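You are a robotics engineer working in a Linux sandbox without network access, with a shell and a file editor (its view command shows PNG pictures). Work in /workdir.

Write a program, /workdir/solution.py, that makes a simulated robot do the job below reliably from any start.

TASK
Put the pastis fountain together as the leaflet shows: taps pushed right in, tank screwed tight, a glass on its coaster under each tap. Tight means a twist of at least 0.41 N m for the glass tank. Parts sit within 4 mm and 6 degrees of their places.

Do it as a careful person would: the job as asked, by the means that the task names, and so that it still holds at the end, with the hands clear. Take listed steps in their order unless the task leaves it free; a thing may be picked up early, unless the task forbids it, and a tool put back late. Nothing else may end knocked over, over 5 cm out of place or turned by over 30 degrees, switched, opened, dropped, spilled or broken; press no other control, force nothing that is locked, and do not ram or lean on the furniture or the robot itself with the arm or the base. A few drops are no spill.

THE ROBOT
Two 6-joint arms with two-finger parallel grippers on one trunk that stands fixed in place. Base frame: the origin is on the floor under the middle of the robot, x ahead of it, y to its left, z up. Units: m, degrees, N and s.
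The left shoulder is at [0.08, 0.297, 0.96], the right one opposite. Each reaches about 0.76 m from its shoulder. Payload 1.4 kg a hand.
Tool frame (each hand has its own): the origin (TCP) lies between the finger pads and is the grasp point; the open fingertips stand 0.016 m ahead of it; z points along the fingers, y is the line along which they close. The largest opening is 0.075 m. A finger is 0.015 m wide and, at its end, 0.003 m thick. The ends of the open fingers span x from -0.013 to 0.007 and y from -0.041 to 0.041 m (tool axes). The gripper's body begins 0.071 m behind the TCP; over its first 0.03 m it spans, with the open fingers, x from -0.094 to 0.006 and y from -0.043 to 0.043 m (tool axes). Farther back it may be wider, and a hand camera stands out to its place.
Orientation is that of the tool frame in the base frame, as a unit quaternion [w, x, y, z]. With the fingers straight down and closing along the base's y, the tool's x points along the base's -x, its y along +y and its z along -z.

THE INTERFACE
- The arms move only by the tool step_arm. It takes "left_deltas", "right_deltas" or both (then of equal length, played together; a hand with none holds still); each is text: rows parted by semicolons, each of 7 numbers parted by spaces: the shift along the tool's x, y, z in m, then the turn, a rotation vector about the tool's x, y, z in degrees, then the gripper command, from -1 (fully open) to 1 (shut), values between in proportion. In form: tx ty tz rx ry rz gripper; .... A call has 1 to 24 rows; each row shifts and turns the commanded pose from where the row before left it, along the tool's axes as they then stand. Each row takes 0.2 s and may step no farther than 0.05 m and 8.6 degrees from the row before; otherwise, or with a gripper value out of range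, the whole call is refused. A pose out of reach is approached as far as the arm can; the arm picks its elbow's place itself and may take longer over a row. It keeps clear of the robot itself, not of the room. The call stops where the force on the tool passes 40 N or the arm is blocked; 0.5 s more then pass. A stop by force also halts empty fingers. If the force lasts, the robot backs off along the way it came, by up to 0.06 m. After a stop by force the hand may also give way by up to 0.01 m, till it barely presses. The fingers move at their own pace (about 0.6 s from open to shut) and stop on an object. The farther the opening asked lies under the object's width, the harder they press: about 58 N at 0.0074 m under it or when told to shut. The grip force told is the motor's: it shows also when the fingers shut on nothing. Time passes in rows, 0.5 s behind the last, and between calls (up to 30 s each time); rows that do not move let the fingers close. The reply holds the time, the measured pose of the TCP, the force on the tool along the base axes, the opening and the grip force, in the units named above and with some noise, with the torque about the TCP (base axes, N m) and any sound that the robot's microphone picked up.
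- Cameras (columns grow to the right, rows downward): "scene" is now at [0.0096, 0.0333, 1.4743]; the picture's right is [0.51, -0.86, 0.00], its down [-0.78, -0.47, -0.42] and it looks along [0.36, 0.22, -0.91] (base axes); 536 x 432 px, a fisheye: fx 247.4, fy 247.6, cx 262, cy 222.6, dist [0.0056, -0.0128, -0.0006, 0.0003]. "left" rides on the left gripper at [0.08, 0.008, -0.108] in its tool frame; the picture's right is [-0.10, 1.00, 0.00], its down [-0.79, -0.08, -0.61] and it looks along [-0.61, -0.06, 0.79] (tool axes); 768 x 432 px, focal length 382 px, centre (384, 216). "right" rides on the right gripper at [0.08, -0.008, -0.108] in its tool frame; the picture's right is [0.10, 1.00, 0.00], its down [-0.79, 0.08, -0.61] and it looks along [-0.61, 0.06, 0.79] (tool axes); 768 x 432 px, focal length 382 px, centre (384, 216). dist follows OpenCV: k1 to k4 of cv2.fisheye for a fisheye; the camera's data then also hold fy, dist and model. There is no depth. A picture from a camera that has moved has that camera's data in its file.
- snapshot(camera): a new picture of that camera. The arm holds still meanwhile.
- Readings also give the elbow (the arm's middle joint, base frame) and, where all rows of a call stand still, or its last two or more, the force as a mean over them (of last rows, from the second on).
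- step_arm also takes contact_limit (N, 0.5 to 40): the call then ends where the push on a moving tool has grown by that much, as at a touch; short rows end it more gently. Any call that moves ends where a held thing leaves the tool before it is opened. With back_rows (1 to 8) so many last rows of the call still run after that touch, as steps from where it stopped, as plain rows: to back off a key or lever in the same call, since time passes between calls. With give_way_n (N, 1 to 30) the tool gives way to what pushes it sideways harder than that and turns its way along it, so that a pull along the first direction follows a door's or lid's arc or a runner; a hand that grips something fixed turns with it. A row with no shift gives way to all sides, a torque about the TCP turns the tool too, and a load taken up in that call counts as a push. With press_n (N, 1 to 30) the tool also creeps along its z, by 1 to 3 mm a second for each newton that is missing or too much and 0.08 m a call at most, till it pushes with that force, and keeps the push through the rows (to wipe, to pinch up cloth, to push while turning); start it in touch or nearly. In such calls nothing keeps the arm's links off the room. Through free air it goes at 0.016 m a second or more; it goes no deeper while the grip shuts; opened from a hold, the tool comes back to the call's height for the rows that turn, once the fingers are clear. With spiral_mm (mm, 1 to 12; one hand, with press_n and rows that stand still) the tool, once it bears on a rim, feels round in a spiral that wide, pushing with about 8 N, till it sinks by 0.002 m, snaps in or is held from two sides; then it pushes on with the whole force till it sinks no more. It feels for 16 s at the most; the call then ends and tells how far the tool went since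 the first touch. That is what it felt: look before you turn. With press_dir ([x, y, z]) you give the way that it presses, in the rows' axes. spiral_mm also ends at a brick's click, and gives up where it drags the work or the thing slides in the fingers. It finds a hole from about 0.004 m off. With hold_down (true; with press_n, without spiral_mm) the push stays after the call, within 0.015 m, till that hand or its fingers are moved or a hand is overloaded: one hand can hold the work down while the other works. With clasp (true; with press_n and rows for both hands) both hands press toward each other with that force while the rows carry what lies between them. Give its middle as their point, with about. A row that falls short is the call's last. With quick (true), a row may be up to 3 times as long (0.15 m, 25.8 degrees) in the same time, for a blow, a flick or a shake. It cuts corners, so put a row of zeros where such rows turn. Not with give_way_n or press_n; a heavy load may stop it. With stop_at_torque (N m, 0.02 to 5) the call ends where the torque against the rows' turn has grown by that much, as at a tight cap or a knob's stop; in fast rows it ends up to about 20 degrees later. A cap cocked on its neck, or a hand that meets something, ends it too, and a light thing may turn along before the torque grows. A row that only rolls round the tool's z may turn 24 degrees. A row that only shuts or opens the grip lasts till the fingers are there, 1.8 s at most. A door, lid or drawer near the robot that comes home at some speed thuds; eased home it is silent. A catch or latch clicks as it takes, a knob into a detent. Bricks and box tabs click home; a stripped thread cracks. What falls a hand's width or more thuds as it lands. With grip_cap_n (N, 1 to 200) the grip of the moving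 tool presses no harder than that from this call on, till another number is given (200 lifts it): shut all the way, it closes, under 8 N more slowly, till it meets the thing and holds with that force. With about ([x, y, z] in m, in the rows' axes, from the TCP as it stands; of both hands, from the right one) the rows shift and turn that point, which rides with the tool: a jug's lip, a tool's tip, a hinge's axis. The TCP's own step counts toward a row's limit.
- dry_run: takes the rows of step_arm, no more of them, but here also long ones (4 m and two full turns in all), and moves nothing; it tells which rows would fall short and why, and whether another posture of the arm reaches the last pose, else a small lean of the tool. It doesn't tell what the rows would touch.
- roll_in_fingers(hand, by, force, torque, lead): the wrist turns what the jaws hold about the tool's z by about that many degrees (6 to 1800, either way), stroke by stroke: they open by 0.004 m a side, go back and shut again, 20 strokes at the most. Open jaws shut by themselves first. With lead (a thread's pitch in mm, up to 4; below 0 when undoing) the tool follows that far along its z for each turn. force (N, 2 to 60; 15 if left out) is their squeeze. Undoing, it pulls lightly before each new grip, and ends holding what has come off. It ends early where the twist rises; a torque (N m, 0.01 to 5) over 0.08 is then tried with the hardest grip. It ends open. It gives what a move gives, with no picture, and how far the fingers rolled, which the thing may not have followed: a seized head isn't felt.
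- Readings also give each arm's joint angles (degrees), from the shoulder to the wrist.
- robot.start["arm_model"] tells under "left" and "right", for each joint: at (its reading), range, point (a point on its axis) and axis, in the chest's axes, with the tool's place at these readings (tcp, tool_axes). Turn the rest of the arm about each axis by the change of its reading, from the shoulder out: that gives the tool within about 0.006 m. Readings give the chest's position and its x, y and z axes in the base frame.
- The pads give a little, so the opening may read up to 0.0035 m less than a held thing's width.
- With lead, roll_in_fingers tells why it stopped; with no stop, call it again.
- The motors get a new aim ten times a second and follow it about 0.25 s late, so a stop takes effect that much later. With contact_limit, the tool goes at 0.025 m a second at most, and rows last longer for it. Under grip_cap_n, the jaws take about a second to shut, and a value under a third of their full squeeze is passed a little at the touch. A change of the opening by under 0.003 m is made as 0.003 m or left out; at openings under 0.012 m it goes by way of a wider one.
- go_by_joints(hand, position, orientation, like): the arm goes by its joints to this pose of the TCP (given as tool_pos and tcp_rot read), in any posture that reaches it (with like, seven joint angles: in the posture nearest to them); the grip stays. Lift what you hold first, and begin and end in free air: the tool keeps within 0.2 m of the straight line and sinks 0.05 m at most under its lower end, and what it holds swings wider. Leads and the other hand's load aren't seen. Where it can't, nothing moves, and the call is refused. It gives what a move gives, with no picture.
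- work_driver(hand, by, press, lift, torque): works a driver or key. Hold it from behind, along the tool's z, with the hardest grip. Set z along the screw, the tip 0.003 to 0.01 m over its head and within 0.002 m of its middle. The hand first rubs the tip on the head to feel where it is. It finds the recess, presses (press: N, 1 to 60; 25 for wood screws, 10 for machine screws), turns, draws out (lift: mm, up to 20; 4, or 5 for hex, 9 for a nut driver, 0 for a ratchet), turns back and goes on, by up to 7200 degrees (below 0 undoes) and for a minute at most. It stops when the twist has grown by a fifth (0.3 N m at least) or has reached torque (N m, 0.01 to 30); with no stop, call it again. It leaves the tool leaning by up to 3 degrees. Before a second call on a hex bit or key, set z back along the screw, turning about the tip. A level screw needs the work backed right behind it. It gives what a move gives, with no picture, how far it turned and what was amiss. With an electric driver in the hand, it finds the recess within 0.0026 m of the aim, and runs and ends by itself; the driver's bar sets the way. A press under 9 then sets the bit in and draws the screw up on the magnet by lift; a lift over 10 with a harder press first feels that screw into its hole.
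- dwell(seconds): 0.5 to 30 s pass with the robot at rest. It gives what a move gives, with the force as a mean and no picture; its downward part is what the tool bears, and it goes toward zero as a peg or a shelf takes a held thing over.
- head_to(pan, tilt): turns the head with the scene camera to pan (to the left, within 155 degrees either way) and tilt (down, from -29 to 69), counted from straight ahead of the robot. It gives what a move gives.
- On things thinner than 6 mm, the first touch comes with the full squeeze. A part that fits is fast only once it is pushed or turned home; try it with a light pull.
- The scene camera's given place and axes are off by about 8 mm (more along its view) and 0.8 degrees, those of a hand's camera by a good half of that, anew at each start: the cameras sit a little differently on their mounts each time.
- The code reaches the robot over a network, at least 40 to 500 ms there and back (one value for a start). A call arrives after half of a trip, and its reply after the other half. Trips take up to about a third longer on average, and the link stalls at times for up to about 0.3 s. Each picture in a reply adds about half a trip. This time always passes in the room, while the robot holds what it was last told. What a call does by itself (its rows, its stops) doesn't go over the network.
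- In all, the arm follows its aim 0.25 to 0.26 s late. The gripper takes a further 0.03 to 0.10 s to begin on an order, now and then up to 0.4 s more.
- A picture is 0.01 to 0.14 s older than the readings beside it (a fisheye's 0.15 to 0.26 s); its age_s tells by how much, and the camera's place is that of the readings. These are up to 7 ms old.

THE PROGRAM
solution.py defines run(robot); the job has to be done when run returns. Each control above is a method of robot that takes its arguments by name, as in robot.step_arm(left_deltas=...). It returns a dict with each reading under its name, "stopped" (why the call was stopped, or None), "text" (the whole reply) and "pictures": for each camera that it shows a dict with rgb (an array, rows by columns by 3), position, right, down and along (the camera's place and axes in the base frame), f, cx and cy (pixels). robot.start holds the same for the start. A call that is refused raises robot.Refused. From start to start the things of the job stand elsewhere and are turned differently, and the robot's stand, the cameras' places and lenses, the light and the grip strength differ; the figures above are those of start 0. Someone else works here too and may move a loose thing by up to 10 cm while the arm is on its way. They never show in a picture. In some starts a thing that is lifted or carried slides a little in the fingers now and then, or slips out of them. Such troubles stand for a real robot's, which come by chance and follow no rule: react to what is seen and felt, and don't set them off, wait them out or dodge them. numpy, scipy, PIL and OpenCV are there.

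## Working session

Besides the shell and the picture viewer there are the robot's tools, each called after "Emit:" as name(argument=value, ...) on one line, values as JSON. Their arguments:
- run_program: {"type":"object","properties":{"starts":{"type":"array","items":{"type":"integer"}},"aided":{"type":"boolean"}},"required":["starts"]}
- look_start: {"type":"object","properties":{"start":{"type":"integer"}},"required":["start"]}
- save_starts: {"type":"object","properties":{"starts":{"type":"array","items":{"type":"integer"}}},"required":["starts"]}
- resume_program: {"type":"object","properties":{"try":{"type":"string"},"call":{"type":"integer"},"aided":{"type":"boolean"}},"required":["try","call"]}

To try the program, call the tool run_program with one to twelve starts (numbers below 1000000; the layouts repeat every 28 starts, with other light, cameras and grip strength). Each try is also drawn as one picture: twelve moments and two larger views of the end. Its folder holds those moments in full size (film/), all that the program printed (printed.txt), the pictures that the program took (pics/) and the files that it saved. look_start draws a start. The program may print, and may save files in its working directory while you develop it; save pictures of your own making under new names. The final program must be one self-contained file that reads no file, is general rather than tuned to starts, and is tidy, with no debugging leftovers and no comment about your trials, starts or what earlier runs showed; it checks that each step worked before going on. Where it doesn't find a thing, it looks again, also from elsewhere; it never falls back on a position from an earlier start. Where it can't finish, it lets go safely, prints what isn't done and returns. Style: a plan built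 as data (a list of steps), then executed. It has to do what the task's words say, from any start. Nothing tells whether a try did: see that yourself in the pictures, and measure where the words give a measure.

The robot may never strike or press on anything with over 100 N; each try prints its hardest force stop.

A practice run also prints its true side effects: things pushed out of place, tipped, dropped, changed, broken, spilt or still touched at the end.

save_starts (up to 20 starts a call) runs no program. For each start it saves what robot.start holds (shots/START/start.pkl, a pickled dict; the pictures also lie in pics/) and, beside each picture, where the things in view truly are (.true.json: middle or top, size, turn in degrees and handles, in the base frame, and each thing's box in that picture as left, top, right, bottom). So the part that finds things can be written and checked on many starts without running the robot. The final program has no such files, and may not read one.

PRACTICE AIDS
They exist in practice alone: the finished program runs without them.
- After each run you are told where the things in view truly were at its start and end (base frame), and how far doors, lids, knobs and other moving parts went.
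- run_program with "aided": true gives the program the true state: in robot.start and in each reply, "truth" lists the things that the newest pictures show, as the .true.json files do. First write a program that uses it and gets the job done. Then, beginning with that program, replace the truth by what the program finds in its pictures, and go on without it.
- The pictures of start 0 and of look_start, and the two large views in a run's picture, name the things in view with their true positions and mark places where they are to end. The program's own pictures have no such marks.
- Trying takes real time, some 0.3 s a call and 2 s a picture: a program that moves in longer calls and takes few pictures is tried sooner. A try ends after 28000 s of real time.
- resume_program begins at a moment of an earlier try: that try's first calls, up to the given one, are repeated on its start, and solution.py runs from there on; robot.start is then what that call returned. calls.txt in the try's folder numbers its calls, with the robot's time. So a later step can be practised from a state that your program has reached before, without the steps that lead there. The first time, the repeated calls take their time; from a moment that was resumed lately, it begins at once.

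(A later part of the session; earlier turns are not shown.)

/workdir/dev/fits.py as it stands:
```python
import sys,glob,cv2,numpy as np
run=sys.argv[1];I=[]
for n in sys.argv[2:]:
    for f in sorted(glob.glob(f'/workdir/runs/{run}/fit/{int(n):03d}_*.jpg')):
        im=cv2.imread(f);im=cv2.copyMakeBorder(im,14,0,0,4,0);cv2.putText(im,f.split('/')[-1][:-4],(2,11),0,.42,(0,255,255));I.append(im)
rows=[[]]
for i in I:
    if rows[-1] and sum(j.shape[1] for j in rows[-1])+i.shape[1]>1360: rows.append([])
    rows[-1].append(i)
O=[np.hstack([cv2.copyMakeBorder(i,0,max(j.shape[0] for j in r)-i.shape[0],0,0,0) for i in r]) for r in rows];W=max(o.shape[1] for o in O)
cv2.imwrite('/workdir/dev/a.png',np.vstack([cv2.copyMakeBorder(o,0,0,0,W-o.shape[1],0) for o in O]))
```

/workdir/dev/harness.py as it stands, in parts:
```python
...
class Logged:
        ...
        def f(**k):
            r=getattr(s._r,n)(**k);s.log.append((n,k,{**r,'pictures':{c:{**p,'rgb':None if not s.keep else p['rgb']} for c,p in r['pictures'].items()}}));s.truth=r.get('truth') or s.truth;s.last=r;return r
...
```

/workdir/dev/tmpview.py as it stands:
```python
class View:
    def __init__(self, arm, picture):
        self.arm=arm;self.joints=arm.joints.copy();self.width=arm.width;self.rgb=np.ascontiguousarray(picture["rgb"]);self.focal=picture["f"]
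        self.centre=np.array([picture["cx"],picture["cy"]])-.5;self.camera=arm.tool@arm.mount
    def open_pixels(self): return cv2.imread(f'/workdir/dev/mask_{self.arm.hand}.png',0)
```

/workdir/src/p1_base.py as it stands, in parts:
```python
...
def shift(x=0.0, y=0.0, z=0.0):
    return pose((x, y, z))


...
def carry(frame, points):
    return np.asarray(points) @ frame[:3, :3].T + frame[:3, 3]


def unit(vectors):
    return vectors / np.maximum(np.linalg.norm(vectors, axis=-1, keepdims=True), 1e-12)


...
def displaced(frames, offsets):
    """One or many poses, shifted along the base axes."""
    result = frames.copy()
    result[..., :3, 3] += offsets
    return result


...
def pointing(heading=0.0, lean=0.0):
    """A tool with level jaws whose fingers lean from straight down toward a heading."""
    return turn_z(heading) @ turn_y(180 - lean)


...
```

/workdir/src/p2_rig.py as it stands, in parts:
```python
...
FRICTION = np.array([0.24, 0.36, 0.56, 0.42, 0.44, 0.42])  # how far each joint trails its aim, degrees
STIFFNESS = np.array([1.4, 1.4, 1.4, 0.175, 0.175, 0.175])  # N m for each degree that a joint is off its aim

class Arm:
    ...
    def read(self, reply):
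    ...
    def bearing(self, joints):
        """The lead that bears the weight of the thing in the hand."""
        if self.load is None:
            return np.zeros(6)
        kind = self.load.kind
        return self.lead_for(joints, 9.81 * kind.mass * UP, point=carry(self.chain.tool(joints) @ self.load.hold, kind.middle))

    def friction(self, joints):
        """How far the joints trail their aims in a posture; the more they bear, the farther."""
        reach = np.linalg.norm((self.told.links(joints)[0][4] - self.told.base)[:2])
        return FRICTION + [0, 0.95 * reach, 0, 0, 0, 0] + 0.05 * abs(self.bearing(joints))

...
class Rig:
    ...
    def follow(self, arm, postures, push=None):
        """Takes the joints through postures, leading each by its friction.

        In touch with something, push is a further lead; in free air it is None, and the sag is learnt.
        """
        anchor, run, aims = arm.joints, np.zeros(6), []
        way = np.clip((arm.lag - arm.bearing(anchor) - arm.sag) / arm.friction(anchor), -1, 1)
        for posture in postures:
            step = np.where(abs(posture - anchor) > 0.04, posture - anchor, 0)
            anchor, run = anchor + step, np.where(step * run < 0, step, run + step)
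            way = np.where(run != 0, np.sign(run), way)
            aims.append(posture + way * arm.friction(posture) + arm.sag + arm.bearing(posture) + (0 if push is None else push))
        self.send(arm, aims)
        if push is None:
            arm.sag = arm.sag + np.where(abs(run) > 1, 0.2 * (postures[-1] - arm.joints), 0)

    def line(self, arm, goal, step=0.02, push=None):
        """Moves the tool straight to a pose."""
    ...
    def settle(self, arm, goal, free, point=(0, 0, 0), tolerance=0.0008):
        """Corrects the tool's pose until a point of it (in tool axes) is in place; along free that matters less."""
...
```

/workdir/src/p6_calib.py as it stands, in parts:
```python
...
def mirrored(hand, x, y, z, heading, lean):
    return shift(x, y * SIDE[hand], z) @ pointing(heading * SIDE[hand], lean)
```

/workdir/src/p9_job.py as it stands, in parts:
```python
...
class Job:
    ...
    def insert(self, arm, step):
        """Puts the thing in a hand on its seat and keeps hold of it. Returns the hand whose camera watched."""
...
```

```bash
cd /workdir && cat > solution.py <<'E'
import sys;sys.path.insert(0,'/workdir/dev')
from x1 import *
@wrapped
def run(r):
    rig=Rig(r);rig.line(rig.arms['right'],mirrored('right',*PARKED),.03);a=rig.arms['left']
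    o=open('log.txt','w');f=lambda x:' '.join('%5.1f'%v for v in x)
    rng=np.random.default_rng(1)
    for x,y,hd,ln in ((.42,.3,0,20),(.5,.1,-25,30),(.58,.1,-20,35),(.48,-.08,-45,30),(.55,.4,10,30),(.66,.2,-10,45)):
      for out in (UP,np.array([1.,0,0])):
        G=shift(x,y,.95)@pointing(hd,ln);at=lambda d:displaced(G,out*d);pt=np.array([0,0,.02])
        rad=unit((G[:3,3]-a.told.base)*[1,1,0]);B=np.array([rad,np.cross(UP,rad),UP])
        e=lambda g:B@(carry(a.tool,pt)-carry(g,pt))*1000
        rig.line(a,at(.04),.03);rig.line(a,at(.02),.01);e0=e(at(.02));n=r.n
        rig.settle(a,at(.02),out,pt);n=r.n-n;e1=e(at(.02))
        rig.line(a,at(.014),.005,push=0);e2=e(at(.014));rig.line(a,at(0),.005,push=0)
        print('el %3.0f'%a.joints[2],'z' if out[2] else 'x',f(e0),'| %d'%n,f(e1),'|',f(e2),'|',f(e(at(0))),'| sag',' '.join('%.2f'%v for v in a.sag),file=o,flush=True)
E
```

```text
(no output)
```

Emit:
run_program(starts=[4,7], aided=true)

```text
start 4: the program ran to its end; ended at 42 s after 32 calls; force stops 0; side effects: none; picture: runs/022_start4/film.png
truly, at the start (base frame, m): fountain foot middle [0.502, 0.121, 0.811], turned -1.0 degrees; blue coaster middle [0.355, 0.297, 0.749], turned -34.0 degrees; blue coaster middle [0.354, -0.006, 0.749], turned -134.0 degrees; pastis glass middle [0.512, 0.292, 0.779], turned -18.0 degrees; pastis glass middle [0.502, -0.007, 0.779], turned -90.0 degrees; tap block middle [0.465, 0.606, 0.762], turned -38.0 degrees; little tap middle [0.402, -0.11, 0.771], turned -90.0 degrees; little tap middle [0.482, -0.11, 0.771], turned -90.0 degrees; rubber seal middle [0.402, 0.535, 0.754], turned -90.0 degrees; fountain lid middle [0.336, -0.264, 0.758], turned -6.0 degrees; glass tank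 middle [0.507, 0.485, 0.792], turned -90.0 degrees; yellow parts board middle [0.517, 0.175, 0.749], turned -90.0 degrees
truly, at the end (base frame, m): fountain foot middle [0.502, 0.121, 0.811], turned -1.0 degrees; blue coaster middle [0.355, 0.297, 0.749], turned -34.0 degrees; blue coaster middle [0.354, -0.006, 0.749], turned -134.0 degrees; pastis glass middle [0.512, 0.292, 0.779], turned -18.0 degrees; pastis glass middle [0.502, -0.007, 0.779], turned -90.0 degrees; tap block middle [0.465, 0.606, 0.762], turned -38.0 degrees; little tap middle [0.402, -0.11, 0.771], turned -90.0 degrees; little tap middle [0.482, -0.11, 0.771], turned -90.0 degrees; rubber seal middle [0.402, 0.535, 0.754], turned -90.0 degrees; ice sieve middle [0.545, -0.28, 0.759], turned 1.0 degrees; fountain lid middle [0.336, -0.264, 0.758], turned -6.0 degrees; glass tank middle [0.507, 0.485, 0.792], turned -90.0 degrees; yellow parts board middle [0.517, 0.175, 0.749], turned -90.0 degrees; pastis fountain leaflet middle [0.797, 0.201, 0.863], turned -89.0 degrees
Traceback (most recent call last):
  File "/workdir/dev/x1.py", line 42, in run
    try: f(r)
         ~^^^
  File "solution.py", line 13, in run
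    rig.line(a,at(.04),.03);rig.line(a,at(.02),.01);e0=e(at(.02));n=r.n
    ~~~~~~~~^^^^^^^^^^^^^^^
  File "/workdir/src/p2_rig.py", line 148, in line
    raise Trouble(f"the {arm.hand} hand cannot reach along its way")
sol.Trouble: the left hand cannot reach along its way

start 7: the program ran to its end; ended at 40 s after 32 calls; force stops 0; side effects: none; picture: runs/022_start7/film.png
truly, at the start (base frame, m): fountain foot middle [0.499, 0.202, 0.811], turned 110.0 degrees; blue coaster middle [0.311, 0.34, 0.749], turned 12.0 degrees; blue coaster middle [0.31, 0.016, 0.749], turned -160.0 degrees; pastis glass middle [0.482, 0.389, 0.779], turned -178.0 degrees; pastis glass middle [0.49, -0.028, 0.779], turned -4.0 degrees; tap block middle [0.328, 0.249, 0.762], turned -2.0 degrees; little tap middle [0.352, -0.11, 0.771], turned -90.0 degrees; little tap middle [0.432, -0.11, 0.771], turned -90.0 degrees; rubber seal middle [0.352, 0.535, 0.754], turned -90.0 degrees; ice sieve middle [0.436, -0.258, 0.763], turned -19.0 degrees; fountain lid middle [0.334, -0.277, 0.759], turned -146.0 degrees; glass tank middle [0.481, 0.501, 0.792], turned 153.0 degrees; yellow parts board middle [0.467, 0.175, 0.749], turned -90.0 degrees
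truly, at the end (base frame, m): fountain foot middle [0.499, 0.202, 0.811], turned 110.0 degrees; blue coaster middle [0.311, 0.34, 0.749], turned 12.0 degrees; blue coaster middle [0.31, 0.016, 0.749], turned -160.0 degrees; pastis glass middle [0.482, 0.389, 0.779], turned -178.0 degrees; pastis glass middle [0.49, -0.028, 0.779], turned -4.0 degrees; tap block middle [0.328, 0.249, 0.762], turned -2.0 degrees; little tap middle [0.352, -0.11, 0.771], turned -90.0 degrees; little tap middle [0.432, -0.11, 0.771], turned -90.0 degrees; rubber seal middle [0.352, 0.535, 0.754], turned -90.0 degrees; ice sieve middle [0.436, -0.258, 0.763], turned -19.0 degrees; fountain lid middle [0.334, -0.277, 0.759], turned -146.0 degrees; glass tank middle [0.481, 0.501, 0.792], turned 153.0 degrees; pastis fountain leaflet middle [0.76, 0.057, 0.863], turned -91.0 degrees; yellow parts board middle [0.467, 0.175, 0.749], turned -90.0 degrees
Traceback (most recent call last):
  File "/workdir/dev/x1.py", line 42, in run
    try: f(r)
         ~^^^
  File "solution.py", line 13, in run
    rig.line(a,at(.04),.03);rig.line(a,at(.02),.01);e0=e(at(.02));n=r.n
    ~~~~~~~~^^^^^^^^^^^^^^^
  File "/workdir/src/p2_rig.py", line 148, in line
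    raise Trouble(f"the {arm.hand} hand cannot reach along its way")
sol.Trouble: the left hand cannot reach along its way
```

```bash
cd /workdir; for d in $(ls -d runs/* | tail -2); do echo $d; cat $d/log.txt; done
```

```text
runs/022_start4
el 100 z   0.8   0.5   1.2 | 1   0.3   0.1   0.1 |   0.3   0.4   0.2 |  -0.4  -1.6  -2.3 | sag 0.01 -0.06 0.15 -0.08 0.01 0.00
el 100 x   0.7  -1.9  -0.1 | 3  -0.6   0.3   0.0 |   0.8  -1.3  -1.2 |   0.6   0.3  -0.7 | sag 0.01 -0.09 0.13 -0.10 0.01 0.00
el  77 z   0.2   1.3   1.4 | 3  -0.7  -0.7  -0.8 |   0.3   1.5   1.2 |   0.0  -0.9   0.3 | sag -0.00 -0.04 0.09 -0.12 0.01 -0.00
el  77 x   0.5  -0.4  -0.6 | 2  -0.1  -0.7  -0.4 |  -0.1   0.2  -1.6 |   1.0   0.8  -2.4 | sag 0.00 -0.01 -0.09 0.01 0.01 0.01
el  54 z   0.8   0.3  -1.2 | 2   0.6   0.6   1.1 |   0.3  -0.9  -3.4 |   0.5  -0.2  -1.3 | sag 0.00 -0.02 -0.16 0.02 -0.02 0.00
runs/022_start7
el 100 z  -0.2   1.6  -0.3 | 2  -0.1   0.2  -1.1 |   0.3  -0.4   1.2 |   0.4   0.8  -0.5 | sag -0.01 -0.05 0.01 -0.05 0.02 -0.01
el  99 x   0.4  -0.9  -0.1 | 1  -0.5   0.7  -0.4 |   0.6   0.2  -0.9 |   0.2   0.5  -0.5 | sag -0.01 0.04 -0.20 0.12 0.02 -0.01
el  76 z  -0.7  -0.1  -1.9 | 4  -0.6  -0.0   0.5 |   0.1   0.4  -0.0 |   0.7  -0.6   0.6 | sag -0.01 0.05 -0.23 0.12 0.02 -0.01
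el  77 x  -0.5   0.7  -1.1 | 3   0.3  -0.1   0.4 |  -0.4   1.4   0.7 |  -0.6  -0.2  -0.6 | sag 0.03 -0.04 -0.16 0.10 0.02 0.00
el  54 z  -0.8  -1.4  -3.7 | 1  -0.7   0.1   0.4 |  -0.2   1.3  -0.7 |  -0.8  -1.7  -1.8 | sag 0.05 -0.08 -0.21 0.14 0.02 0.04
```

```bash
cd /workdir && python3 - <<'E'
p='src/p2_rig.py';s=open(p).read()
s=s.replace('''        way = np.clip((arm.lag - arm.bearing(anchor) - arm.sag) / arm.friction(anchor), -1, 1)
''','')
s=s.replace('''abs(posture - anchor) > 0.04, posture''','''abs(posture - anchor) > SLIGHT, posture''')
s=s.replace('''            way = np.where(run != 0, np.sign(run), way)
            aims.append(posture + way * arm.friction(posture) + arm.sag + arm.bearing(posture) + (0 if push is None else push))
''','''            lead = np.sign(run) * arm.friction(posture) + arm.sag + arm.bearing(posture)
            aims.append(posture + lead + (0 if push is None else push))
''')
s=s.replace('''STIFFNESS =''','''SLIGHT = np.array([0.1, 0.1, 0.15, 0.2, 0.3, 0.4])  # a joint is not set going for fewer degrees than these
STIFFNESS =''',1)
open(p,'w').write(s)
E
sed -i 's/(.48,-.08,-45,30),(.55,.4,10,30),(.66,.2,-10,45)/(.48,-.08,-45,30),(.55,.4,10,30),(.63,.2,-10,45)/; s/shift(x,y,.95)/shift(x,y,.93)/; s/(.58,.1,-20,35)/(.56,.1,-20,35)/' solution.py
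```

```text
(no output)
```

Emit:
run_program(starts=[4])

```text
start 4: the program ran to its end; ended at 45 s after 34 calls; force stops 0; side effects: none; picture: runs/023_start4/film.png
truly, at the start (base frame, m): fountain foot middle [0.502, 0.121, 0.811], turned -1.0 degrees; blue coaster middle [0.355, 0.297, 0.749], turned -34.0 degrees; blue coaster middle [0.354, -0.006, 0.749], turned -134.0 degrees; pastis glass middle [0.512, 0.292, 0.779], turned -18.0 degrees; pastis glass middle [0.502, -0.007, 0.779], turned -90.0 degrees; tap block middle [0.465, 0.606, 0.762], turned -38.0 degrees; little tap middle [0.402, -0.11, 0.771], turned -90.0 degrees; little tap middle [0.482, -0.11, 0.771], turned -90.0 degrees; rubber seal middle [0.402, 0.535, 0.754], turned -90.0 degrees; fountain lid middle [0.336, -0.264, 0.758], turned -6.0 degrees; glass tank middle [0.507, 0.485, 0.792], turned -90.0 degrees; yellow parts board middle [0.517, 0.175, 0.749], turned -90.0 degrees
truly, at the end (base frame, m): fountain foot middle [0.502, 0.121, 0.811], turned -1.0 degrees; blue coaster middle [0.355, 0.297, 0.749], turned -34.0 degrees; blue coaster middle [0.354, -0.006, 0.749], turned -134.0 degrees; pastis glass middle [0.512, 0.292, 0.779], turned -18.0 degrees; pastis glass middle [0.502, -0.007, 0.779], turned -90.0 degrees; tap block middle [0.465, 0.606, 0.762], turned -38.0 degrees; little tap middle [0.402, -0.11, 0.771], turned -90.0 degrees; little tap middle [0.482, -0.11, 0.771], turned -90.0 degrees; rubber seal middle [0.402, 0.535, 0.754], turned -90.0 degrees; ice sieve middle [0.545, -0.28, 0.759], turned 1.0 degrees; fountain lid middle [0.336, -0.264, 0.758], turned -6.0 degrees; glass tank middle [0.507, 0.485, 0.792],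 turned -90.0 degrees; yellow parts board middle [0.517, 0.175, 0.749], turned -90.0 degrees; pastis fountain leaflet middle [0.797, 0.201, 0.863], turned -89.0 degrees
Traceback (most recent call last):
  File "/workdir/dev/x1.py", line 42, in run
    try: f(r)
         ~^^^
  File "solution.py", line 13, in run
    rig.line(a,at(.04),.03);rig.line(a,at(.02),.01);e0=e(at(.02));n=r.n
    ~~~~~~~~^^^^^^^^^^^^^^^
  File "/workdir/src/p2_rig.py", line 148, in line
    raise Trouble(f"the {arm.hand} hand cannot reach along its way")
sol.Trouble: the left hand cannot reach along its way
```

```bash
cd /workdir; for d in $(ls -d runs/* | tail -1); do echo $d; cat $d/log.txt; done
```

```text
runs/023_start4
el 104 z   1.2   0.9   0.9 | 2   0.2   0.6  -0.3 |  -0.3   0.7  -0.0 |  -1.1   0.3  -1.0 | sag 0.02 -0.01 0.01 0.08 0.02 0.00
el 104 x   2.0   0.8   0.1 | 2  -0.4  -0.3  -0.2 |   0.5   0.5  -0.9 |   0.2  -0.9  -0.9 | sag 0.02 -0.04 0.06 0.04 0.02 0.00
el  81 z  -1.3   0.4  -1.3 | 1   0.3   0.6  -0.9 |   0.4   0.7  -0.3 |   0.1   1.0   1.2 | sag 0.02 -0.06 0.01 -0.03 0.02 -0.00
el  81 x  -0.4  -0.6  -1.2 | 2  -0.3   0.4  -0.4 |   0.9  -0.1  -1.1 |   1.0  -0.2  -1.2 | sag 0.01 0.01 -0.14 0.04 0.02 -0.01
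el  68 z  -0.2  -0.4   0.5 | 0  -0.2  -0.4   0.5 |  -0.0   0.4  -1.8 |   0.5   0.3   3.0 | sag 0.00 0.08 -0.33 0.13 -0.02 -0.02
el  68 x   1.4   0.9  -0.9 | 2   0.9   0.2   0.6 |   0.8  -1.3  -2.0 |   0.6  -0.5  -1.1 | sag 0.02 0.01 -0.20 0.06 -0.02 -0.03
```

```bash
cd /workdir && sed -n 1,200p runs/019_start1/log.txt | cut -c1-130 | grep -v "^[0-9]* *settle" | sed -n 4,70p; cd dev; python3 fits.py 019_start1 96 100 104 118 122
```

```text
64   take foot left grip 1 lean 30 [0.535 0.138 0.809] tilt 1
67    refit foot 0.72 n399 [0.2 -1.6 1.9] [-0.1 -0.1 -0.2] sd [0.4 0.1 0.4 0.1 0.1 0.1]
70    shut w 11.9 59N
72    held foot 0.65 n541 [0.9 -0.0 1.4] [-0.1 -0.7 -0.2] sd [0.2 0.1 0.3 0.1 0.1 0.1]
78    refit foot 0.77 n331 [1.3 -0.2 -0.2] [-1.2 -1.7 0.1] sd [0.1 0.6 0.6 0.1 0.1 0.1]
CHECKPOINT foot call 79
79 STEP far coaster clock 186 real 342
79   take coaster left grip 0 lean 10 [0.427 0.350 0.748] tilt 1
82    refit coaster 0.76 n341 [1.0 1.5 0.1] [0.2 -0.4 -0.0] sd [0.2 0.1 0.3 0.3 0.3 2.0]
86    shut w 57.1 17N
88    held coaster 0.68 n318 [0.3 -0.0 -0.7] [0.2 -0.1 -0.0] sd [0.1 0.1 0.2 0.4 0.2 1.9]
90    held coaster 0.66 n318 [-0.2 0.1 0.3] [0.0 0.2 0.0] sd [0.1 0.1 0.2 0.4 0.2 1.9]
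90    refit foot 0.45 n482 [0.9 -1.3 0.6] [-0.1 -0.0 0.2] sd [0.1 0.1 0.1 0.1 0.0 0.1]
98    held coaster 0.68 n318 [-0.1 0.0 0.1] [0.0 0.1 -0.0] sd [0.1 0.1 0.2 0.4 0.2 1.9]
98    refit foot 0.43 n495 [-0.2 -0.3 -0.1] [-0.1 -0.1 -0.2] sd [0.1 0.1 0.1 0.1 0.0 0.1]
98    offset out 8.5 aside 0.8 turn 0.3 true [-0.7 1.4 10.5] tilt 1/1
102    held coaster 0.70 n317 [-0.0 -0.0 0.0] [0.2 0.4 -0.0] sd [0.1 0.1 0.2 0.4 0.2 1.9]
102    refit foot 0.46 n481 [0.1 1.0 0.5] [0.0 0.1 0.0] sd [0.1 0.1 0.1 0.1 0.0 0.1]
102    offset out 1.0 aside 0.2 turn 0.2 true [0.3 0.4 3.5] tilt 1/1
105    refit foot 0.54 n631 [-0.4 -1.3 -0.2] [0.0 0.1 -0.2] sd [0.1 0.1 0.1 0.0 0.0 0.1]
105    refit coaster 0.72 n338 [-0.6 -1.0 -0.1] [0.1 -0.1 0.0] sd [0.2 0.1 0.3 0.3 0.3 2.0]
105    offset out 1.1 aside 0.3 turn 0.2 true [0.3 0.4 3.5] tilt 1/1
CHECKPOINT far coaster call 106
106 STEP near coaster clock 227 real 420
107   take coaster right grip 0 lean 30 [0.419 -0.009 0.748] tilt 1
110    refit coaster 0.59 n298 [1.0 5.3 -1.0] [0.9 -0.1 -0.1] sd [0.3 0.3 0.3 0.2 0.2 2.0]
117    shut w 55.4 17N
119    held coaster 0.52 n284 [0.2 0.0 1.3] [0.4 -0.2 -0.0] sd [0.2 0.1 0.4 0.9 0.2 1.6]
121    held coaster 0.51 n286 [0.0 -0.0 -0.0] [-0.1 -0.1 0.0] sd [0.2 0.1 0.3 0.9 0.2 1.6]
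121    refit foot 0.55 n473 [-0.5 5.3 1.6] [0.8 0.1 0.2] sd [0.1 0.1 0.2 0.1 0.1 0.1]
129    held coaster 0.50 n285 [-0.1 -0.0 0.0] [0.0 0.0 -0.0] sd [0.2 0.1 0.3 0.9 0.2 1.6]
129    refit foot 0.53 n502 [0.7 -0.3 0.1] [0.1 0.0 -0.1] sd [0.1 0.1 0.1 0.1 0.1 0.1]
129    offset out 6.5 aside 1.1 turn 0.1 true [0.7 -1.4 7.5] tilt 1/1
135    held coaster 0.50 n285 [0.0 0.0 -0.0] [0.0 -0.0 0.0] sd [0.2 0.1 0.3 0.9 0.2 1.6]
135    refit foot 0.53 n496 [0.7 -0.6 0.1] [0.0 -0.0 -0.1] sd [0.1 0.1 0.1 0.1 0.1 0.1]
135    offset out 7.3 aside 1.0 turn 0.1 true [0.7 0.6 8.5] tilt 1/1
139    held coaster 0.57 n286 [-0.8 -0.6 0.4] [-0.1 0.2 -0.0] sd [0.2 0.1 0.3 0.9 0.2 1.6]
139    refit foot 0.54 n483 [0.6 1.6 0.6] [-0.7 -0.2 -0.0] sd [0.1 0.1 0.1 0.1 0.1 0.1]
139    offset out 0.6 aside 3.1 turn 0.6 true [0.7 -0.4 1.5] tilt 1/1
141    held coaster 0.49 n286 [0.8 0.5 -0.4] [0.1 -0.2 0.0] sd [0.2 0.1 0.3 0.9 0.2 1.6]
141    refit foot 0.55 n505 [-0.9 0.6 -0.0] [0.1 0.2 0.2] sd [0.1 0.1 0.1 0.1 0.1 0.1]
146    held coaster 0.49 n285 [0.1 0.1 -0.1] [0.0 0.0 -0.0] sd [0.2 0.1 0.3 0.9 0.2 1.6]
146    refit foot 0.54 n492 [1.0 -2.8 -0.4] [0.7 0.0 -0.3] sd [0.1 0.1 0.1 0.1 0.1 0.1]
146    offset out 7.4 aside 2.0 turn 0.5 true [0.7 1.6 8.5] tilt 1/1
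153    held coaster 0.51 n284 [-0.4 -0.2 0.2] [-0.0 0.1 -0.0] sd [0.2 0.1 0.3 0.9 0.2 1.6]
153    refit foot 0.54 n504 [0.1 0.1 0.7] [-0.0 -0.1 -0.1] sd [0.1 0.1 0.1 0.1 0.1 0.1]
153    offset out 5.1 aside 2.9 turn 0.8 true [0.7 -2.4 5.5] tilt 1/1
157    held coaster 0.48 n285 [0.3 0.2 -0.2] [0.1 -0.1 0.0] sd [0.2 0.1 0.3 0.9 0.2 1.6]
157    refit foot 0.54 n503 [-0.5 0.2 -0.3] [-0.0 0.0 0.0] sd [0.1 0.1 0.1 0.1 0.1 0.1]
157    offset out 6.6 aside 0.8 turn 0.1 true [2.7 -0.4 7.5] tilt 1/1
161    held coaster 0.50 n285 [-0.2 -0.2 0.1] [-0.0 0.1 -0.0] sd [0.2 0.1 0.3 0.9 0.2 1.6]
161    refit foot 0.54 n499 [1.3 1.3 0.1] [-0.6 0.0 0.1] sd [0.1 0.1 0.1 0.1 0.1 0.1]
161    offset out 3.8 aside 3.3 turn 0.6 true [-0.3 -1.4 5.5] tilt 1/1
163    held coaster 0.47 n286 [0.6 0.4 -0.4] [0.1 -0.2 0.0] sd [0.2 0.1 0.3 0.9 0.2 1.6]
163    refit foot 0.55 n482 [-1.0 -1.0 0.3] [0.5 -0.1 0.1] sd [0.1 0.1 0.1 0.1 0.1 0.1]
171    held coaster 0.49 n286 [0.0 0.1 -0.0] [0.0 -0.0 -0.0] sd [0.2 0.1 0.3 0.9 0.2 1.6]
171    refit foot 0.54 n497 [-0.4 2.1 -0.4] [-0.6 0.0 0.0] sd [0.1 0.1 0.1 0.1 0.1 0.1]
171    offset out 8.3 aside 0.5 turn 0.9 true [1.7 -0.4 9.5] tilt 1/1
175    held coaster 0.53 n285 [-1.0 -0.7 0.6] [-0.2 0.3 -0.0] sd [0.2 0.1 0.3 0.9 0.2 1.6]
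175    refit foot 0.54 n500 [1.1 -1.0 0.1] [0.0 0.0 -0.2] sd [0.1 0.1 0.1 0.1 0.1 0.1]
175    offset out 2.5 aside 2.4 turn 0.5 true [1.7 -1.4 3.5] tilt 1/1
Traceback (most recent call last):
  File "/workdir/dev/live.py", line 100, in go
    else: job.run()
          ~~~~~~~^^
  File "/workdir/src/p9_job.py", line 289, in run
    self.perform(step)Traceback (most recent call last):
  File "/workdir/dev/fits.py", line 10, in <module>
    O=[np.hstack([cv2.copyMakeBorder(i,0,max(j.shape[0] for j in r)-i.shape[0],0,0,0) for i in r]) for r in rows];W=max(o.shape[1] for o in O)
       ~~~~~~~~~^^^^^^^^^^^^^^^^^^^^^^^^^^^^^^^^^^^^^^^^^^^^^^^^^^^^^^^^^^^^^^^^^^^^^^^^^^^^^^^^^^
ValueError: need at least one array to concatenate
```

```bash
cd /workdir/dev; python3 fits.py 019_start1 78 98 135 139
```

```text
(no output)
```

View /workdir/dev/a.png

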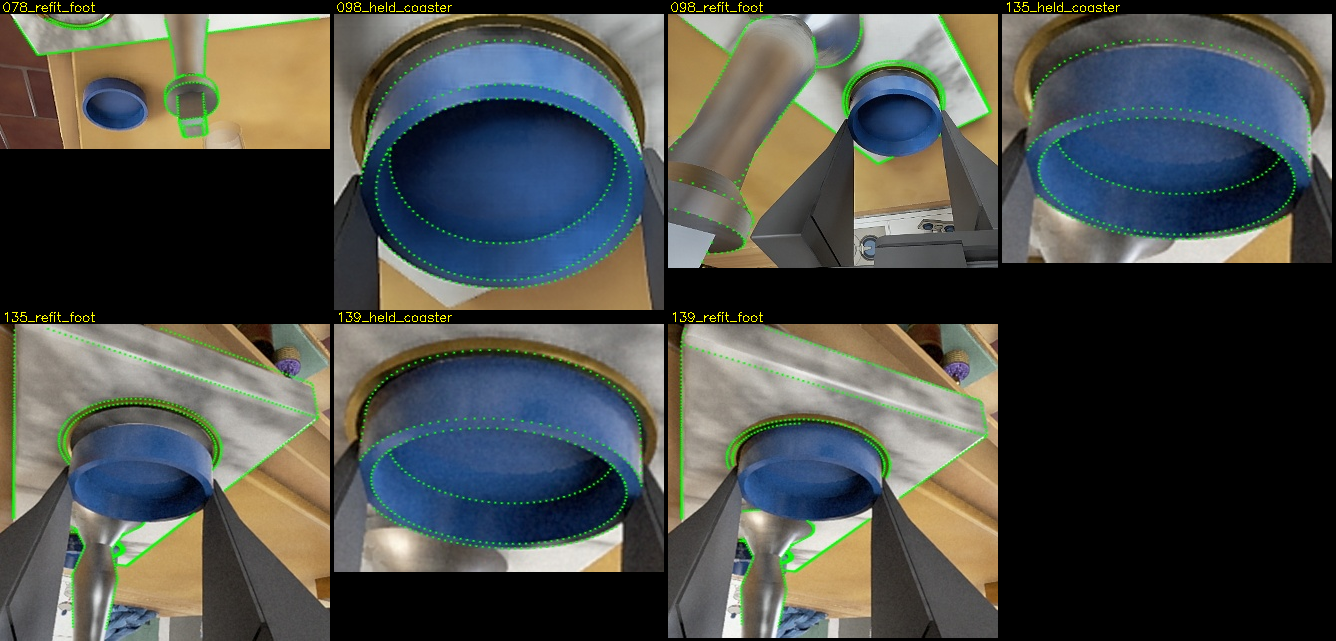

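```bash
cd /workdir/dev; cat g_parts.py | head -60; cat crop.py; sed -n '/^def draw/,/^def tile/p' env.py; ls ../runs/019_start1/pics | tail -30 | tr '\n' ' '; sed -n 1,37p harness.py
```

```text
exec(open('/workdir/dev/geo.py').read())
L,arms,V=loadcal('005_start23');usecams('005_start23',V);V=V[:-2]
AX=turn_y(90)
class D(dict): __getattr__=dict.__getitem__
def tap(p,a):
    p=D(p);s=p.ph;c=p.ch
    plug=Hull([(x,y*h,z*h) for x,h in((-p.pl,s-c),(-p.pl+p.cl,s),(.5,s)) for y in(1,-1) for z in(1,-1)])
    body=Lathe([(0,0),(p.cr,0),(p.cr,p.ct),(p.tr,p.ct),(p.tr,p.tl),(0,p.tl)],AX)
    barrel=Lathe([(0,p.b0),(p.br0,p.b0),(p.br,p.b1),(p.sr,p.b1+p.bc),(p.sr,p.l0+1),(0,p.l0+1)],shift(p.bx/1000))
    lever=Hull([(p.bx+x*(p.lt-e[0]),y*(p.lw-e[1]),z+zz*e[2]) for x in(1,-1) for y in(1,-1) for z,zz in((p.l0,1),(p.l1,-1)) for e in((0,1.5,1.5),(1.5,0,1.5),(1.5,1.5,0))])
    neck=rod(p.pr,p.tl-1,p.sx-2,AX);sp=rod(p.pr,p.s0,-2,shift(p.sx/1000))
    cr=[box((p.c0,p.c1),(y*(s+.3),y*p.cw),(-22,p.cz)) for y in(1,-1)]+[box((p.d0,p.d1),(-p.dw,p.dw),(-22,p.dz))]
    return [plug,body,barrel,lever,neck,sp]+cr
def block(p,a):
    p=D(p);return [box((-p.l,p.l),(-p.w,p.w),(0,p.h)),Lathe([(0,p.h-1),(p.dr,p.h-1),(p.dr,p.dh),(p.sr,p.dh),(p.sr,p.t-p.c),(p.sr-p.c2,p.t),(0,p.t)])]+[box((s*(p.l-1),s*(p.l+.02)),(-p.k,p.k),(p.kz-p.k,p.kz+p.k)) for s in(1,-1)]
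def lid(p,a):
    p=D(p);return [Lathe([(0,0),(p.r0,0),(p.r0,p.z0),(p.r,p.z0),(p.r,p.z1),(p.r2,11.5),(p.r3,16),(3,p.z4),(3,p.k0),(p.kr,p.k0),(p.kr,p.k1),(p.kr2,p.t),(0,p.t)])]
def sieve(p,a):
    p=D(p);return [Lathe([(0,0),(p.r00,0),(p.r0,p.z00),(p.r0,p.z0),(p.r,p.z0),(p.r,p.t),(p.ri,p.t),(p.ri2,p.t-p.c),(p.ri2,p.zi),(p.ri3,p.zi),(p.ri3,3),(0,3)])]
def seal(p,a):
    p=D(p);return [Lathe([(p.ri,0),(p.r-p.c,0),(p.r,p.c),(p.r,p.t-p.c),(p.r-p.c,p.t),(p.ri,p.t)]),Lathe([(0,-10),(p.pr,-10),(p.pr,0),(p.pr2,0),(p.pr2,p.pt-1),(p.pr2-1,p.pt),(0,p.pt)])]
def coaster(p,a):
    p=D(p);return [Lathe([(0,0),(p.r0,0),(p.r,p.z0),(p.r,p.t),(p.ri,p.t),(p.ri2,p.f),(0,p.f)])]
def glass(p,a):
    p=D(p);return [Lathe([(0,0),(p.r0,0),(p.r,p.t),(0,p.t)],clear=True),Lathe([(p.b-.3,p.b0),(p.b,p.b0),(p.b+.2,p.b1),(p.b-.1,p.b1)]),Lathe([(0,p.f-.1),(p.fr,p.f-.1),(p.fr,p.f),(0,p.f)],clear=True)]
def tank(p,a):
    p=D(p);return [Lathe([(0,0),(p.n,0),(p.n,p.nz),(0,p.nz)]),Lathe([(0,p.g0),(p.n,p.g0),(p.g1,20),(p.g2,30),(p.g3,42),(p.g4,52),(p.g5,63),(p.g6,74),(p.g7,p.c0),(0,p.c0)],clear=True),Lathe([(p.ci,p.c0),(p.c,p.c0),(p.c,p.t),(p.ci,p.t)])]
def foot(p,a):
    p=D(p);s=p.s;c=p.c
    rings=[Lathe([(p.rr-p.rw,p.h),(p.rr+p.rw,p.h),(p.rr+p.rw*.6,p.h+p.rh),(p.rr-p.rw*.6,p.h+p.rh)],shift(x*p.rx/1000)) for x in(1,-1)]
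    return [box((-p.l,p.l),(-p.w,p.w),(0,p.h)),Lathe([(0,p.h),(p.r0,p.h),(p.r0,p.z0),(p.r1,28),(p.r2,p.z2),(p.r3,p.z3),(p.r35,85),(p.r4,p.z4),(p.r5,p.z5),(p.r5,p.z6),(0,p.z6)]),
      Hull([(x*h,y*h,z) for z,h in((p.z6-1,s),(p.t-p.cz,s),(p.t,s-c)) for x in(1,-1) for y in(1,-1)])]+rings
M=dict(tap=(tap,'little tap',dict(ph=4.5,ch=1,cl=2,pl=16,cr=8,ct=3,tr=5.3,tl=37,b0=-7,br0=7.5,br=8,b1=9,bc=1,sr=3,l0=14,l1=29,bx=19.5,lt=3,lw=13,pr=3.3,sx=44.5,s0=-15,c0=-15,c1=-2,cw=8,cz=4,d0=31,d1=35,dw=8,dz=-5),lambda t:shift(*t['centre'])@turn_z(t['yaw'])@shift(-.016,0,-.007)),
 block=(block,'tap block',dict(l=28,w=13,h=24,dr=15.5,dh=26,sr=8,t=40,c=2,c2=1.5,k=4.7,kz=12),None),
 lid=(lid,'fountain lid',dict(r0=24,z0=6,r=29.5,z1=8,r2=24,r3=14,z4=19,k0=24,kr=8,k1=38,kr2=3.5,t=42),None),
 sieve=(sieve,'ice sieve',dict(r00=22,z00=3,r0=24.5,z0=29,r=28.5,t=43,ri=26.5,ri2=25,c=2,zi=31,ri3=22),None),
 seal=(seal,'rubber seal',dict(ri=9.5,r=18.5,c=.8,t=5,pr=14,pr2=8,pt=7),None),
 coaster=(coaster,'blue coaster',dict(r0=28,z0=2,r=29,t=14,ri=26,ri2=24.5,f=4),None),
 glass=(glass,'pastis glass',dict(r0=22,r=28,t=74,b=27.3,b0=62,b1=66,f=9,fr=19),None),
 tank=(tank,'glass tank',dict(n=16,nz=13,g0=12,g1=30,g2=39,g3=45,g4=47,g5=44,g6=36,g7=28,c0=85,c=28.5,ci=26,t=100),None),
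 foot=(foot,'fountain foot',dict(l=118,w=52,h=16,rx=72,rr=32,rw=1.2,rh=1.8,r0=24,z0=19,r1=16,r2=9,z2=38,r3=11,z3=55,r35=8.5,r4=7,z4=112,r5=12.5,z5=118,z6=122,s=6,c=1.5,cz=2,t=139),None))
for name in sys.argv[1:]:
    f,tn,p,pl=M[name];items=[];print('==',name)
    for k,t in enumerate(t for t in truth(23) if t['name']==tn and not t['tilt']):
        place=pl(t) if pl else shift(*t['centre'][:2],t['foot_top_z'][0])@turn_z(t['yaw'])
        U=[v for v in V if np.linalg.norm(v.eye-t['centre'])<(.36 if name in('foot','glass','tank') else .27) and v.sees(np.array([t['centre']]))[0]]
        fit=refine(f(p,0),place,U,[.004]*3+[1]*3,16);print(len(U),fit.support,(fit.place-place)[:3,3]*1000)
        items+=[dict(view=v,group=k,place=fit.place) for v in U]
    p,g=geofit(f,p,items,np.array([.002]*3+[.5]*3),iters=10,reach=6,sig=1.5,wob=(.0004,.1),fixed=['t'] if name!='tap' else [])
    items.sort(key=lambda I:np.linalg.norm(I['view'].eye-I['fit'][:3,3]))
    globals().setdefault('ims',[]).extend(draw(I['view'],I['solids'],I['fit'],size=490) for I in items[:int(os.environ.get('N',3))])
tile(ims)
import sys,cv2,numpy as np
# crop.py out rot cols size  file:x:y:half ...   (x,y in the displayed orientation)
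out,rot,cols,size=sys.argv[1],int(sys.argv[2]),int(sys.argv[3]),int(sys.argv[4])
ims=[]
for a in sys.argv[5:]:
    f,x,y,h=a.split(':');x,y,h=int(x),int(y),int(h)
    im=cv2.imread(f)
    if rot: im=im[::-1,::-1]
    im=cv2.copyMakeBorder(im,h,h,h,h,0)[y:y+2*h,x:x+2*h]
    im=cv2.resize(im,(size,size),interpolation=cv2.INTER_CUBIC);cv2.putText(im,f.split('/')[-1][:-4],(5,15),0,0.45,(0,255,255),1)
    ims.append(im)
while len(ims)%cols: ims.append(np.zeros_like(ims[0]))
cv2.imwrite(out,np.vstack([np.hstack(ims[i:i+cols]) for i in range(0,len(ims),cols)]))
def draw(v,solids,place,s=4,pad=14,screens=(),bare=False,plain=False,size=None,col=(0,255,0),more=()):
    P,D=outline(solids,carry(inverse(place),v.eye));P=carry(place,P)
    P=P[v.frames(v.project(P)) if bare else v.sees(P,screens)]
    if len(P)<3: return np.zeros((20,20,3),np.uint8)
    p=v.project(P);lo=np.maximum(p.min(0)-pad,0).astype(int);hi=np.minimum(p.max(0)+pad,[768,432]).astype(int)
    if size: s=size/(hi-lo).max()
    im=cv2.resize(v.rgb[lo[1]:hi[1],lo[0]:hi[0],::-1],None,fx=s,fy=s,interpolation=cv2.INTER_CUBIC);im=(255*(im/255.)**.8).astype(np.uint8)
    if not plain:
        for q in (p-lo+.5)*s-.5: cv2.circle(im,tuple((q*16).astype(int).tolist()),16 if s>2.5 else 8,col,-1,cv2.LINE_AA,4)
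        for so,pl in more:
            P=carry(pl,outline(so,carry(inverse(pl),v.eye))[0]);P=P[v.sees(P,moved(solids,place))]
            for q in (v.project(P)-lo+.5)*s-.5: cv2.circle(im,tuple((q*16).astype(int).tolist()),8,(255,0,255),-1,cv2.LINE_AA,4)
    im=im[::-1,::-1].copy();cv2.putText(im,str(getattr(v,'index','')),(3,12),0,.4,(0,255,255));return im
130_left.json 130_left.png 136_right.json 136_right.png 146_right.json 146_right.png 148_right.json 148_right.png 156_right.json 156_right.png 163_right.json 163_right.png 167_right.json 167_right.png 170_right.json 170_right.png 175_right.json 175_right.png 182_right.json 182_right.png 187_right.json 187_right.png 191_right.json 191_right.png 193_right.json 193_right.png 202_right.json 202_right.png 206_right.json 206_right.png """Development harness: loads src as module 'sol', logs calls, saves and restores checkpoints."""
import sys,glob,pickle,os,time,types,traceback,io
import numpy as np
sol=types.ModuleType('sol');sys.modules['sol']=sol
SRC=os.environ.get('SRC','/workdir/src')
for _f in sorted(glob.glob(SRC+'/p*.py')): exec(compile(open(_f).read(),_f,'exec'),sol.__dict__)
np.set_printoptions(precision=2,suppress=True,linewidth=170)
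def key(r): return '%.2f_'%r.get('clock',-1)+'_'.join('%.1f'%x for h in('left','right') for x in r.get(h+'_joint angles',[]))
class Logged:
    def __init__(s,robot):
        s._r=robot;s.start=robot.start;s.Refused=robot.Refused;s.log=[('start',{},robot.start)];s.base=0;s.truth=robot.start.get('truth');s.last=robot.start
    def __getattr__(s,n):
        if n.startswith('__'): raise AttributeError(n)
        def f(**k):
            r=getattr(s._r,n)(**k);s.log.append((n,k,{**r,'pictures':{c:{**p,'rgb':None if not s.keep else p['rgb']} for c,p in r['pictures'].items()}}));s.truth=r.get('truth') or s.truth;s.last=r;return r
        return f
    keep=False
    @property
    def n(s): return s.base+len(s.log)-1
    def save(s): pickle.dump(s.log,open('log.pkl','wb'))
def dump(obj,f,r=None):
    class P(pickle.Pickler):
        def persistent_id(s,o):
            if isinstance(o,sol.Kind): return o.name.upper()
            if isinstance(o,Logged): return 'robot'
    P(open(f,'wb')).dump(obj)
def undump(f,r=None):
    class U(pickle.Unpickler):
        def persistent_load(s,i): return r if i=='robot' else getattr(sol,i)
    return U(open(f,'rb')).load()
def checkpoint(r,state,name=''):
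    if 'left_joint angles' not in r.last: r.dwell(seconds=.5)
    dump((r.n,state),'/workdir/dev/ck/'+key(r.last)+'.pkl');print('CHECKPOINT',name,'call',r.n)
def restore(r):
    f='/workdir/dev/ck/'+key(r.start)+'.pkl'
    if r.start.get('clock') and os.path.exists(f):
        r.base,state=undump(f,r);return state
```

```bash
cd /workdir/dev; cat geo.py; ls ../runs/019_start1/pics | grep png | tr '\n' ' '; python3 - <<'E'
import cv2,numpy as np
P='/workdir/runs/019_start1/pics/'
I=[cv2.imread(P+f)[::-1,::-1] for f in('146_right.png','130_left.png')]
cv2.imwrite('a.png',np.vstack([cv2.resize(i[:300,100:700],None,fx=1.8,fy=1.8,interpolation=cv2.INTER_CUBIC) for i in I]))
E
```

```text
exec(open('/workdir/dev/env.py').read())
from scipy.spatial import cKDTree
def geofit(make,params,items,gprior,iters=6,reach=4,bare=False,sig=2.0,wob=(.0005,.1),fixed=()):
    """items: dict(view,group,place,arg). make(params,arg)->solids. Groups share a nudge about their place; each item has a small own nudge."""
    names=[n for n in params if n not in fixed];p0=np.array([params[n] for n in names],float);n=len(names)
    groups=sorted({i['group'] for i in items});N=n+6*len(groups)+6*len(items);x=np.zeros(N)
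    pr=np.r_[np.full(n,sig),np.concatenate([gprior(g) if callable(gprior) else gprior for g in groups]),np.tile([wob[0]]*3+[wob[1]]*3,len(items))]**-2.
    P=lambda d:{**params,**dict(zip(names,p0+d))}
    for it in range(iters):
        H=np.diag(pr);g=-pr*x;cache={};res=[];w_=max(.7,reach/2*(1-it/(iters-1.5)))
        for k,I in enumerate(items):
            v=I['view'];a=I.get('arg');gi=n+6*groups.index(I['group']);ii=n+6*len(groups)+6*k
            if a not in cache: cache[a]=[make(P(x[:n]),a)]+[make(P(x[:n]+s*.15*e),a) for e in np.eye(n) for s in(1,-1)]
            S=cache[a];place=I['place']@nudge(x[gi:gi+6]+x[ii:ii+6]);I['fit']=place;I['solids']=S[0];eye=carry(inverse(place),v.eye)
            pts,d=outline(S[0],eye);W=carry(place,pts);px=v.project(W);tg=v.project(W+SPACING*d@place[:3,:3].T)-px
            ok=(v.frames(px) if bare else v.sees(W,I.get('screens',())))&(np.linalg.norm(tg,axis=1)>.5)
            if 'keep' in I: ok&=I['keep'](pts)
            if ok.sum()<5: continue
            pts,d,W,px=pts[ok],d[ok],W[ok],px[ok];nr=unit(tg[ok,::-1]*[1,-1]);dep=(W-v.eye)@v.camera[:3,2]
            sl=np.c_[nr*v.focal,-(nr*(px-v.centre)).sum(1)]/dep[:,None]@v.camera[:3,:3].T@place[:3,:3]
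            J=np.zeros((len(pts),N));J[:,gi:gi+6]=J[:,ii:ii+6]=np.c_[sl,np.radians(np.cross(pts,sl))]
            for j in range(n):
                dd=[]
                for T in S[1+2*j:3+2*j]:
                    ch=[s for s,s0 in zip(T,S[0]) if s.corners.shape!=s0.corners.shape or abs(s.corners-s0.corners).max()>1e-9 or abs(s.frame-s0.frame).max()>1e-9]
                    if not ch: dd.append(0);continue
                    o=[(s,s.outline(carry(inverse(s.frame),eye))) for s in T];Q=np.vstack([carry(s.frame,q[0]) for s,q in o]);E=np.vstack([q[1]@s.frame[:3,:3].T for s,q in o])
                    f=lambda P_,D_:np.c_[P_,.003*(D_[:,:,None]*D_[:,None]).reshape(-1,9)]
                    di,ix=cKDTree(f(Q,E)).query(f(pts,d));df=Q[ix]-pts;m=unit(E[ix]+d*np.sign((E[ix]*d).sum(1))[:,None]);df-=m*(df*m).sum(1)[:,None]
                    dd.append(np.where(np.linalg.norm(df,axis=1)<.0004,(df*sl).sum(1),np.nan))
                J[:,j]=np.nan_to_num((dd[0]-dd[1])/.3)
            off,st=v.edges_across(px,nr,reach);pu=st*np.exp(-.5*(off/w_)**2);t=pu.sum(1);w=t/(t+.25)/w_**2/4;r=(pu*off).sum(1)/(t+1e-9)
            H+=(J.T*w)@J;g+=J.T@(w*r);res.append((w.sum(),(w*r*r).sum(),pu.max(1).sum(),len(r)))
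        x+=1.2*np.linalg.solve(H,g);res=np.sum(res,0)
    sd=np.sqrt(np.diag(np.linalg.inv(H)))
    print('rms %.2f support %.2f'%(np.sqrt(res[1]/res[0]),res[2]/res[3]));print(', '.join(f'{k}={a:.1f}' for k,a in zip(names,p0+x[:n])));print('  unsure:',' '.join(f'{k}:{s:.1f}' for k,s in zip(names,sd) if s>.3))
    return P(x[:n]),{g:x[n+6*i:n+6*i+6]*[1e3,1e3,1e3,1,1,1] for i,g in enumerate(groups)}
000_left.png 000_right.png 000_scene.png 004_left.png 006_left.png 009_left.png 011_left.png 014_left.png 017_left.png 019_left.png 022_left.png 025_left.png 027_left.png 030_left.png 032_left.png 035_left.png 037_left.png 040_left.png 044_right.png 046_right.png 049_right.png 051_right.png 054_right.png 056_right.png 059_right.png 061_right.png 064_right.png 066_right.png 069_right.png 071_right.png 074_right.png 076_right.png 079_right.png 086_left.png 092_left.png 099_left.png 104_left.png 111_left.png 113_left.png 122_left.png 126_left.png 130_left.png 136_right.png 146_right.png 148_right.png 156_right.png 163_right.png 167_right.png 170_right.png 175_right.png 182_right.png 187_right.png 191_right.png 193_right.png 202_right.png 206_right.png 
```

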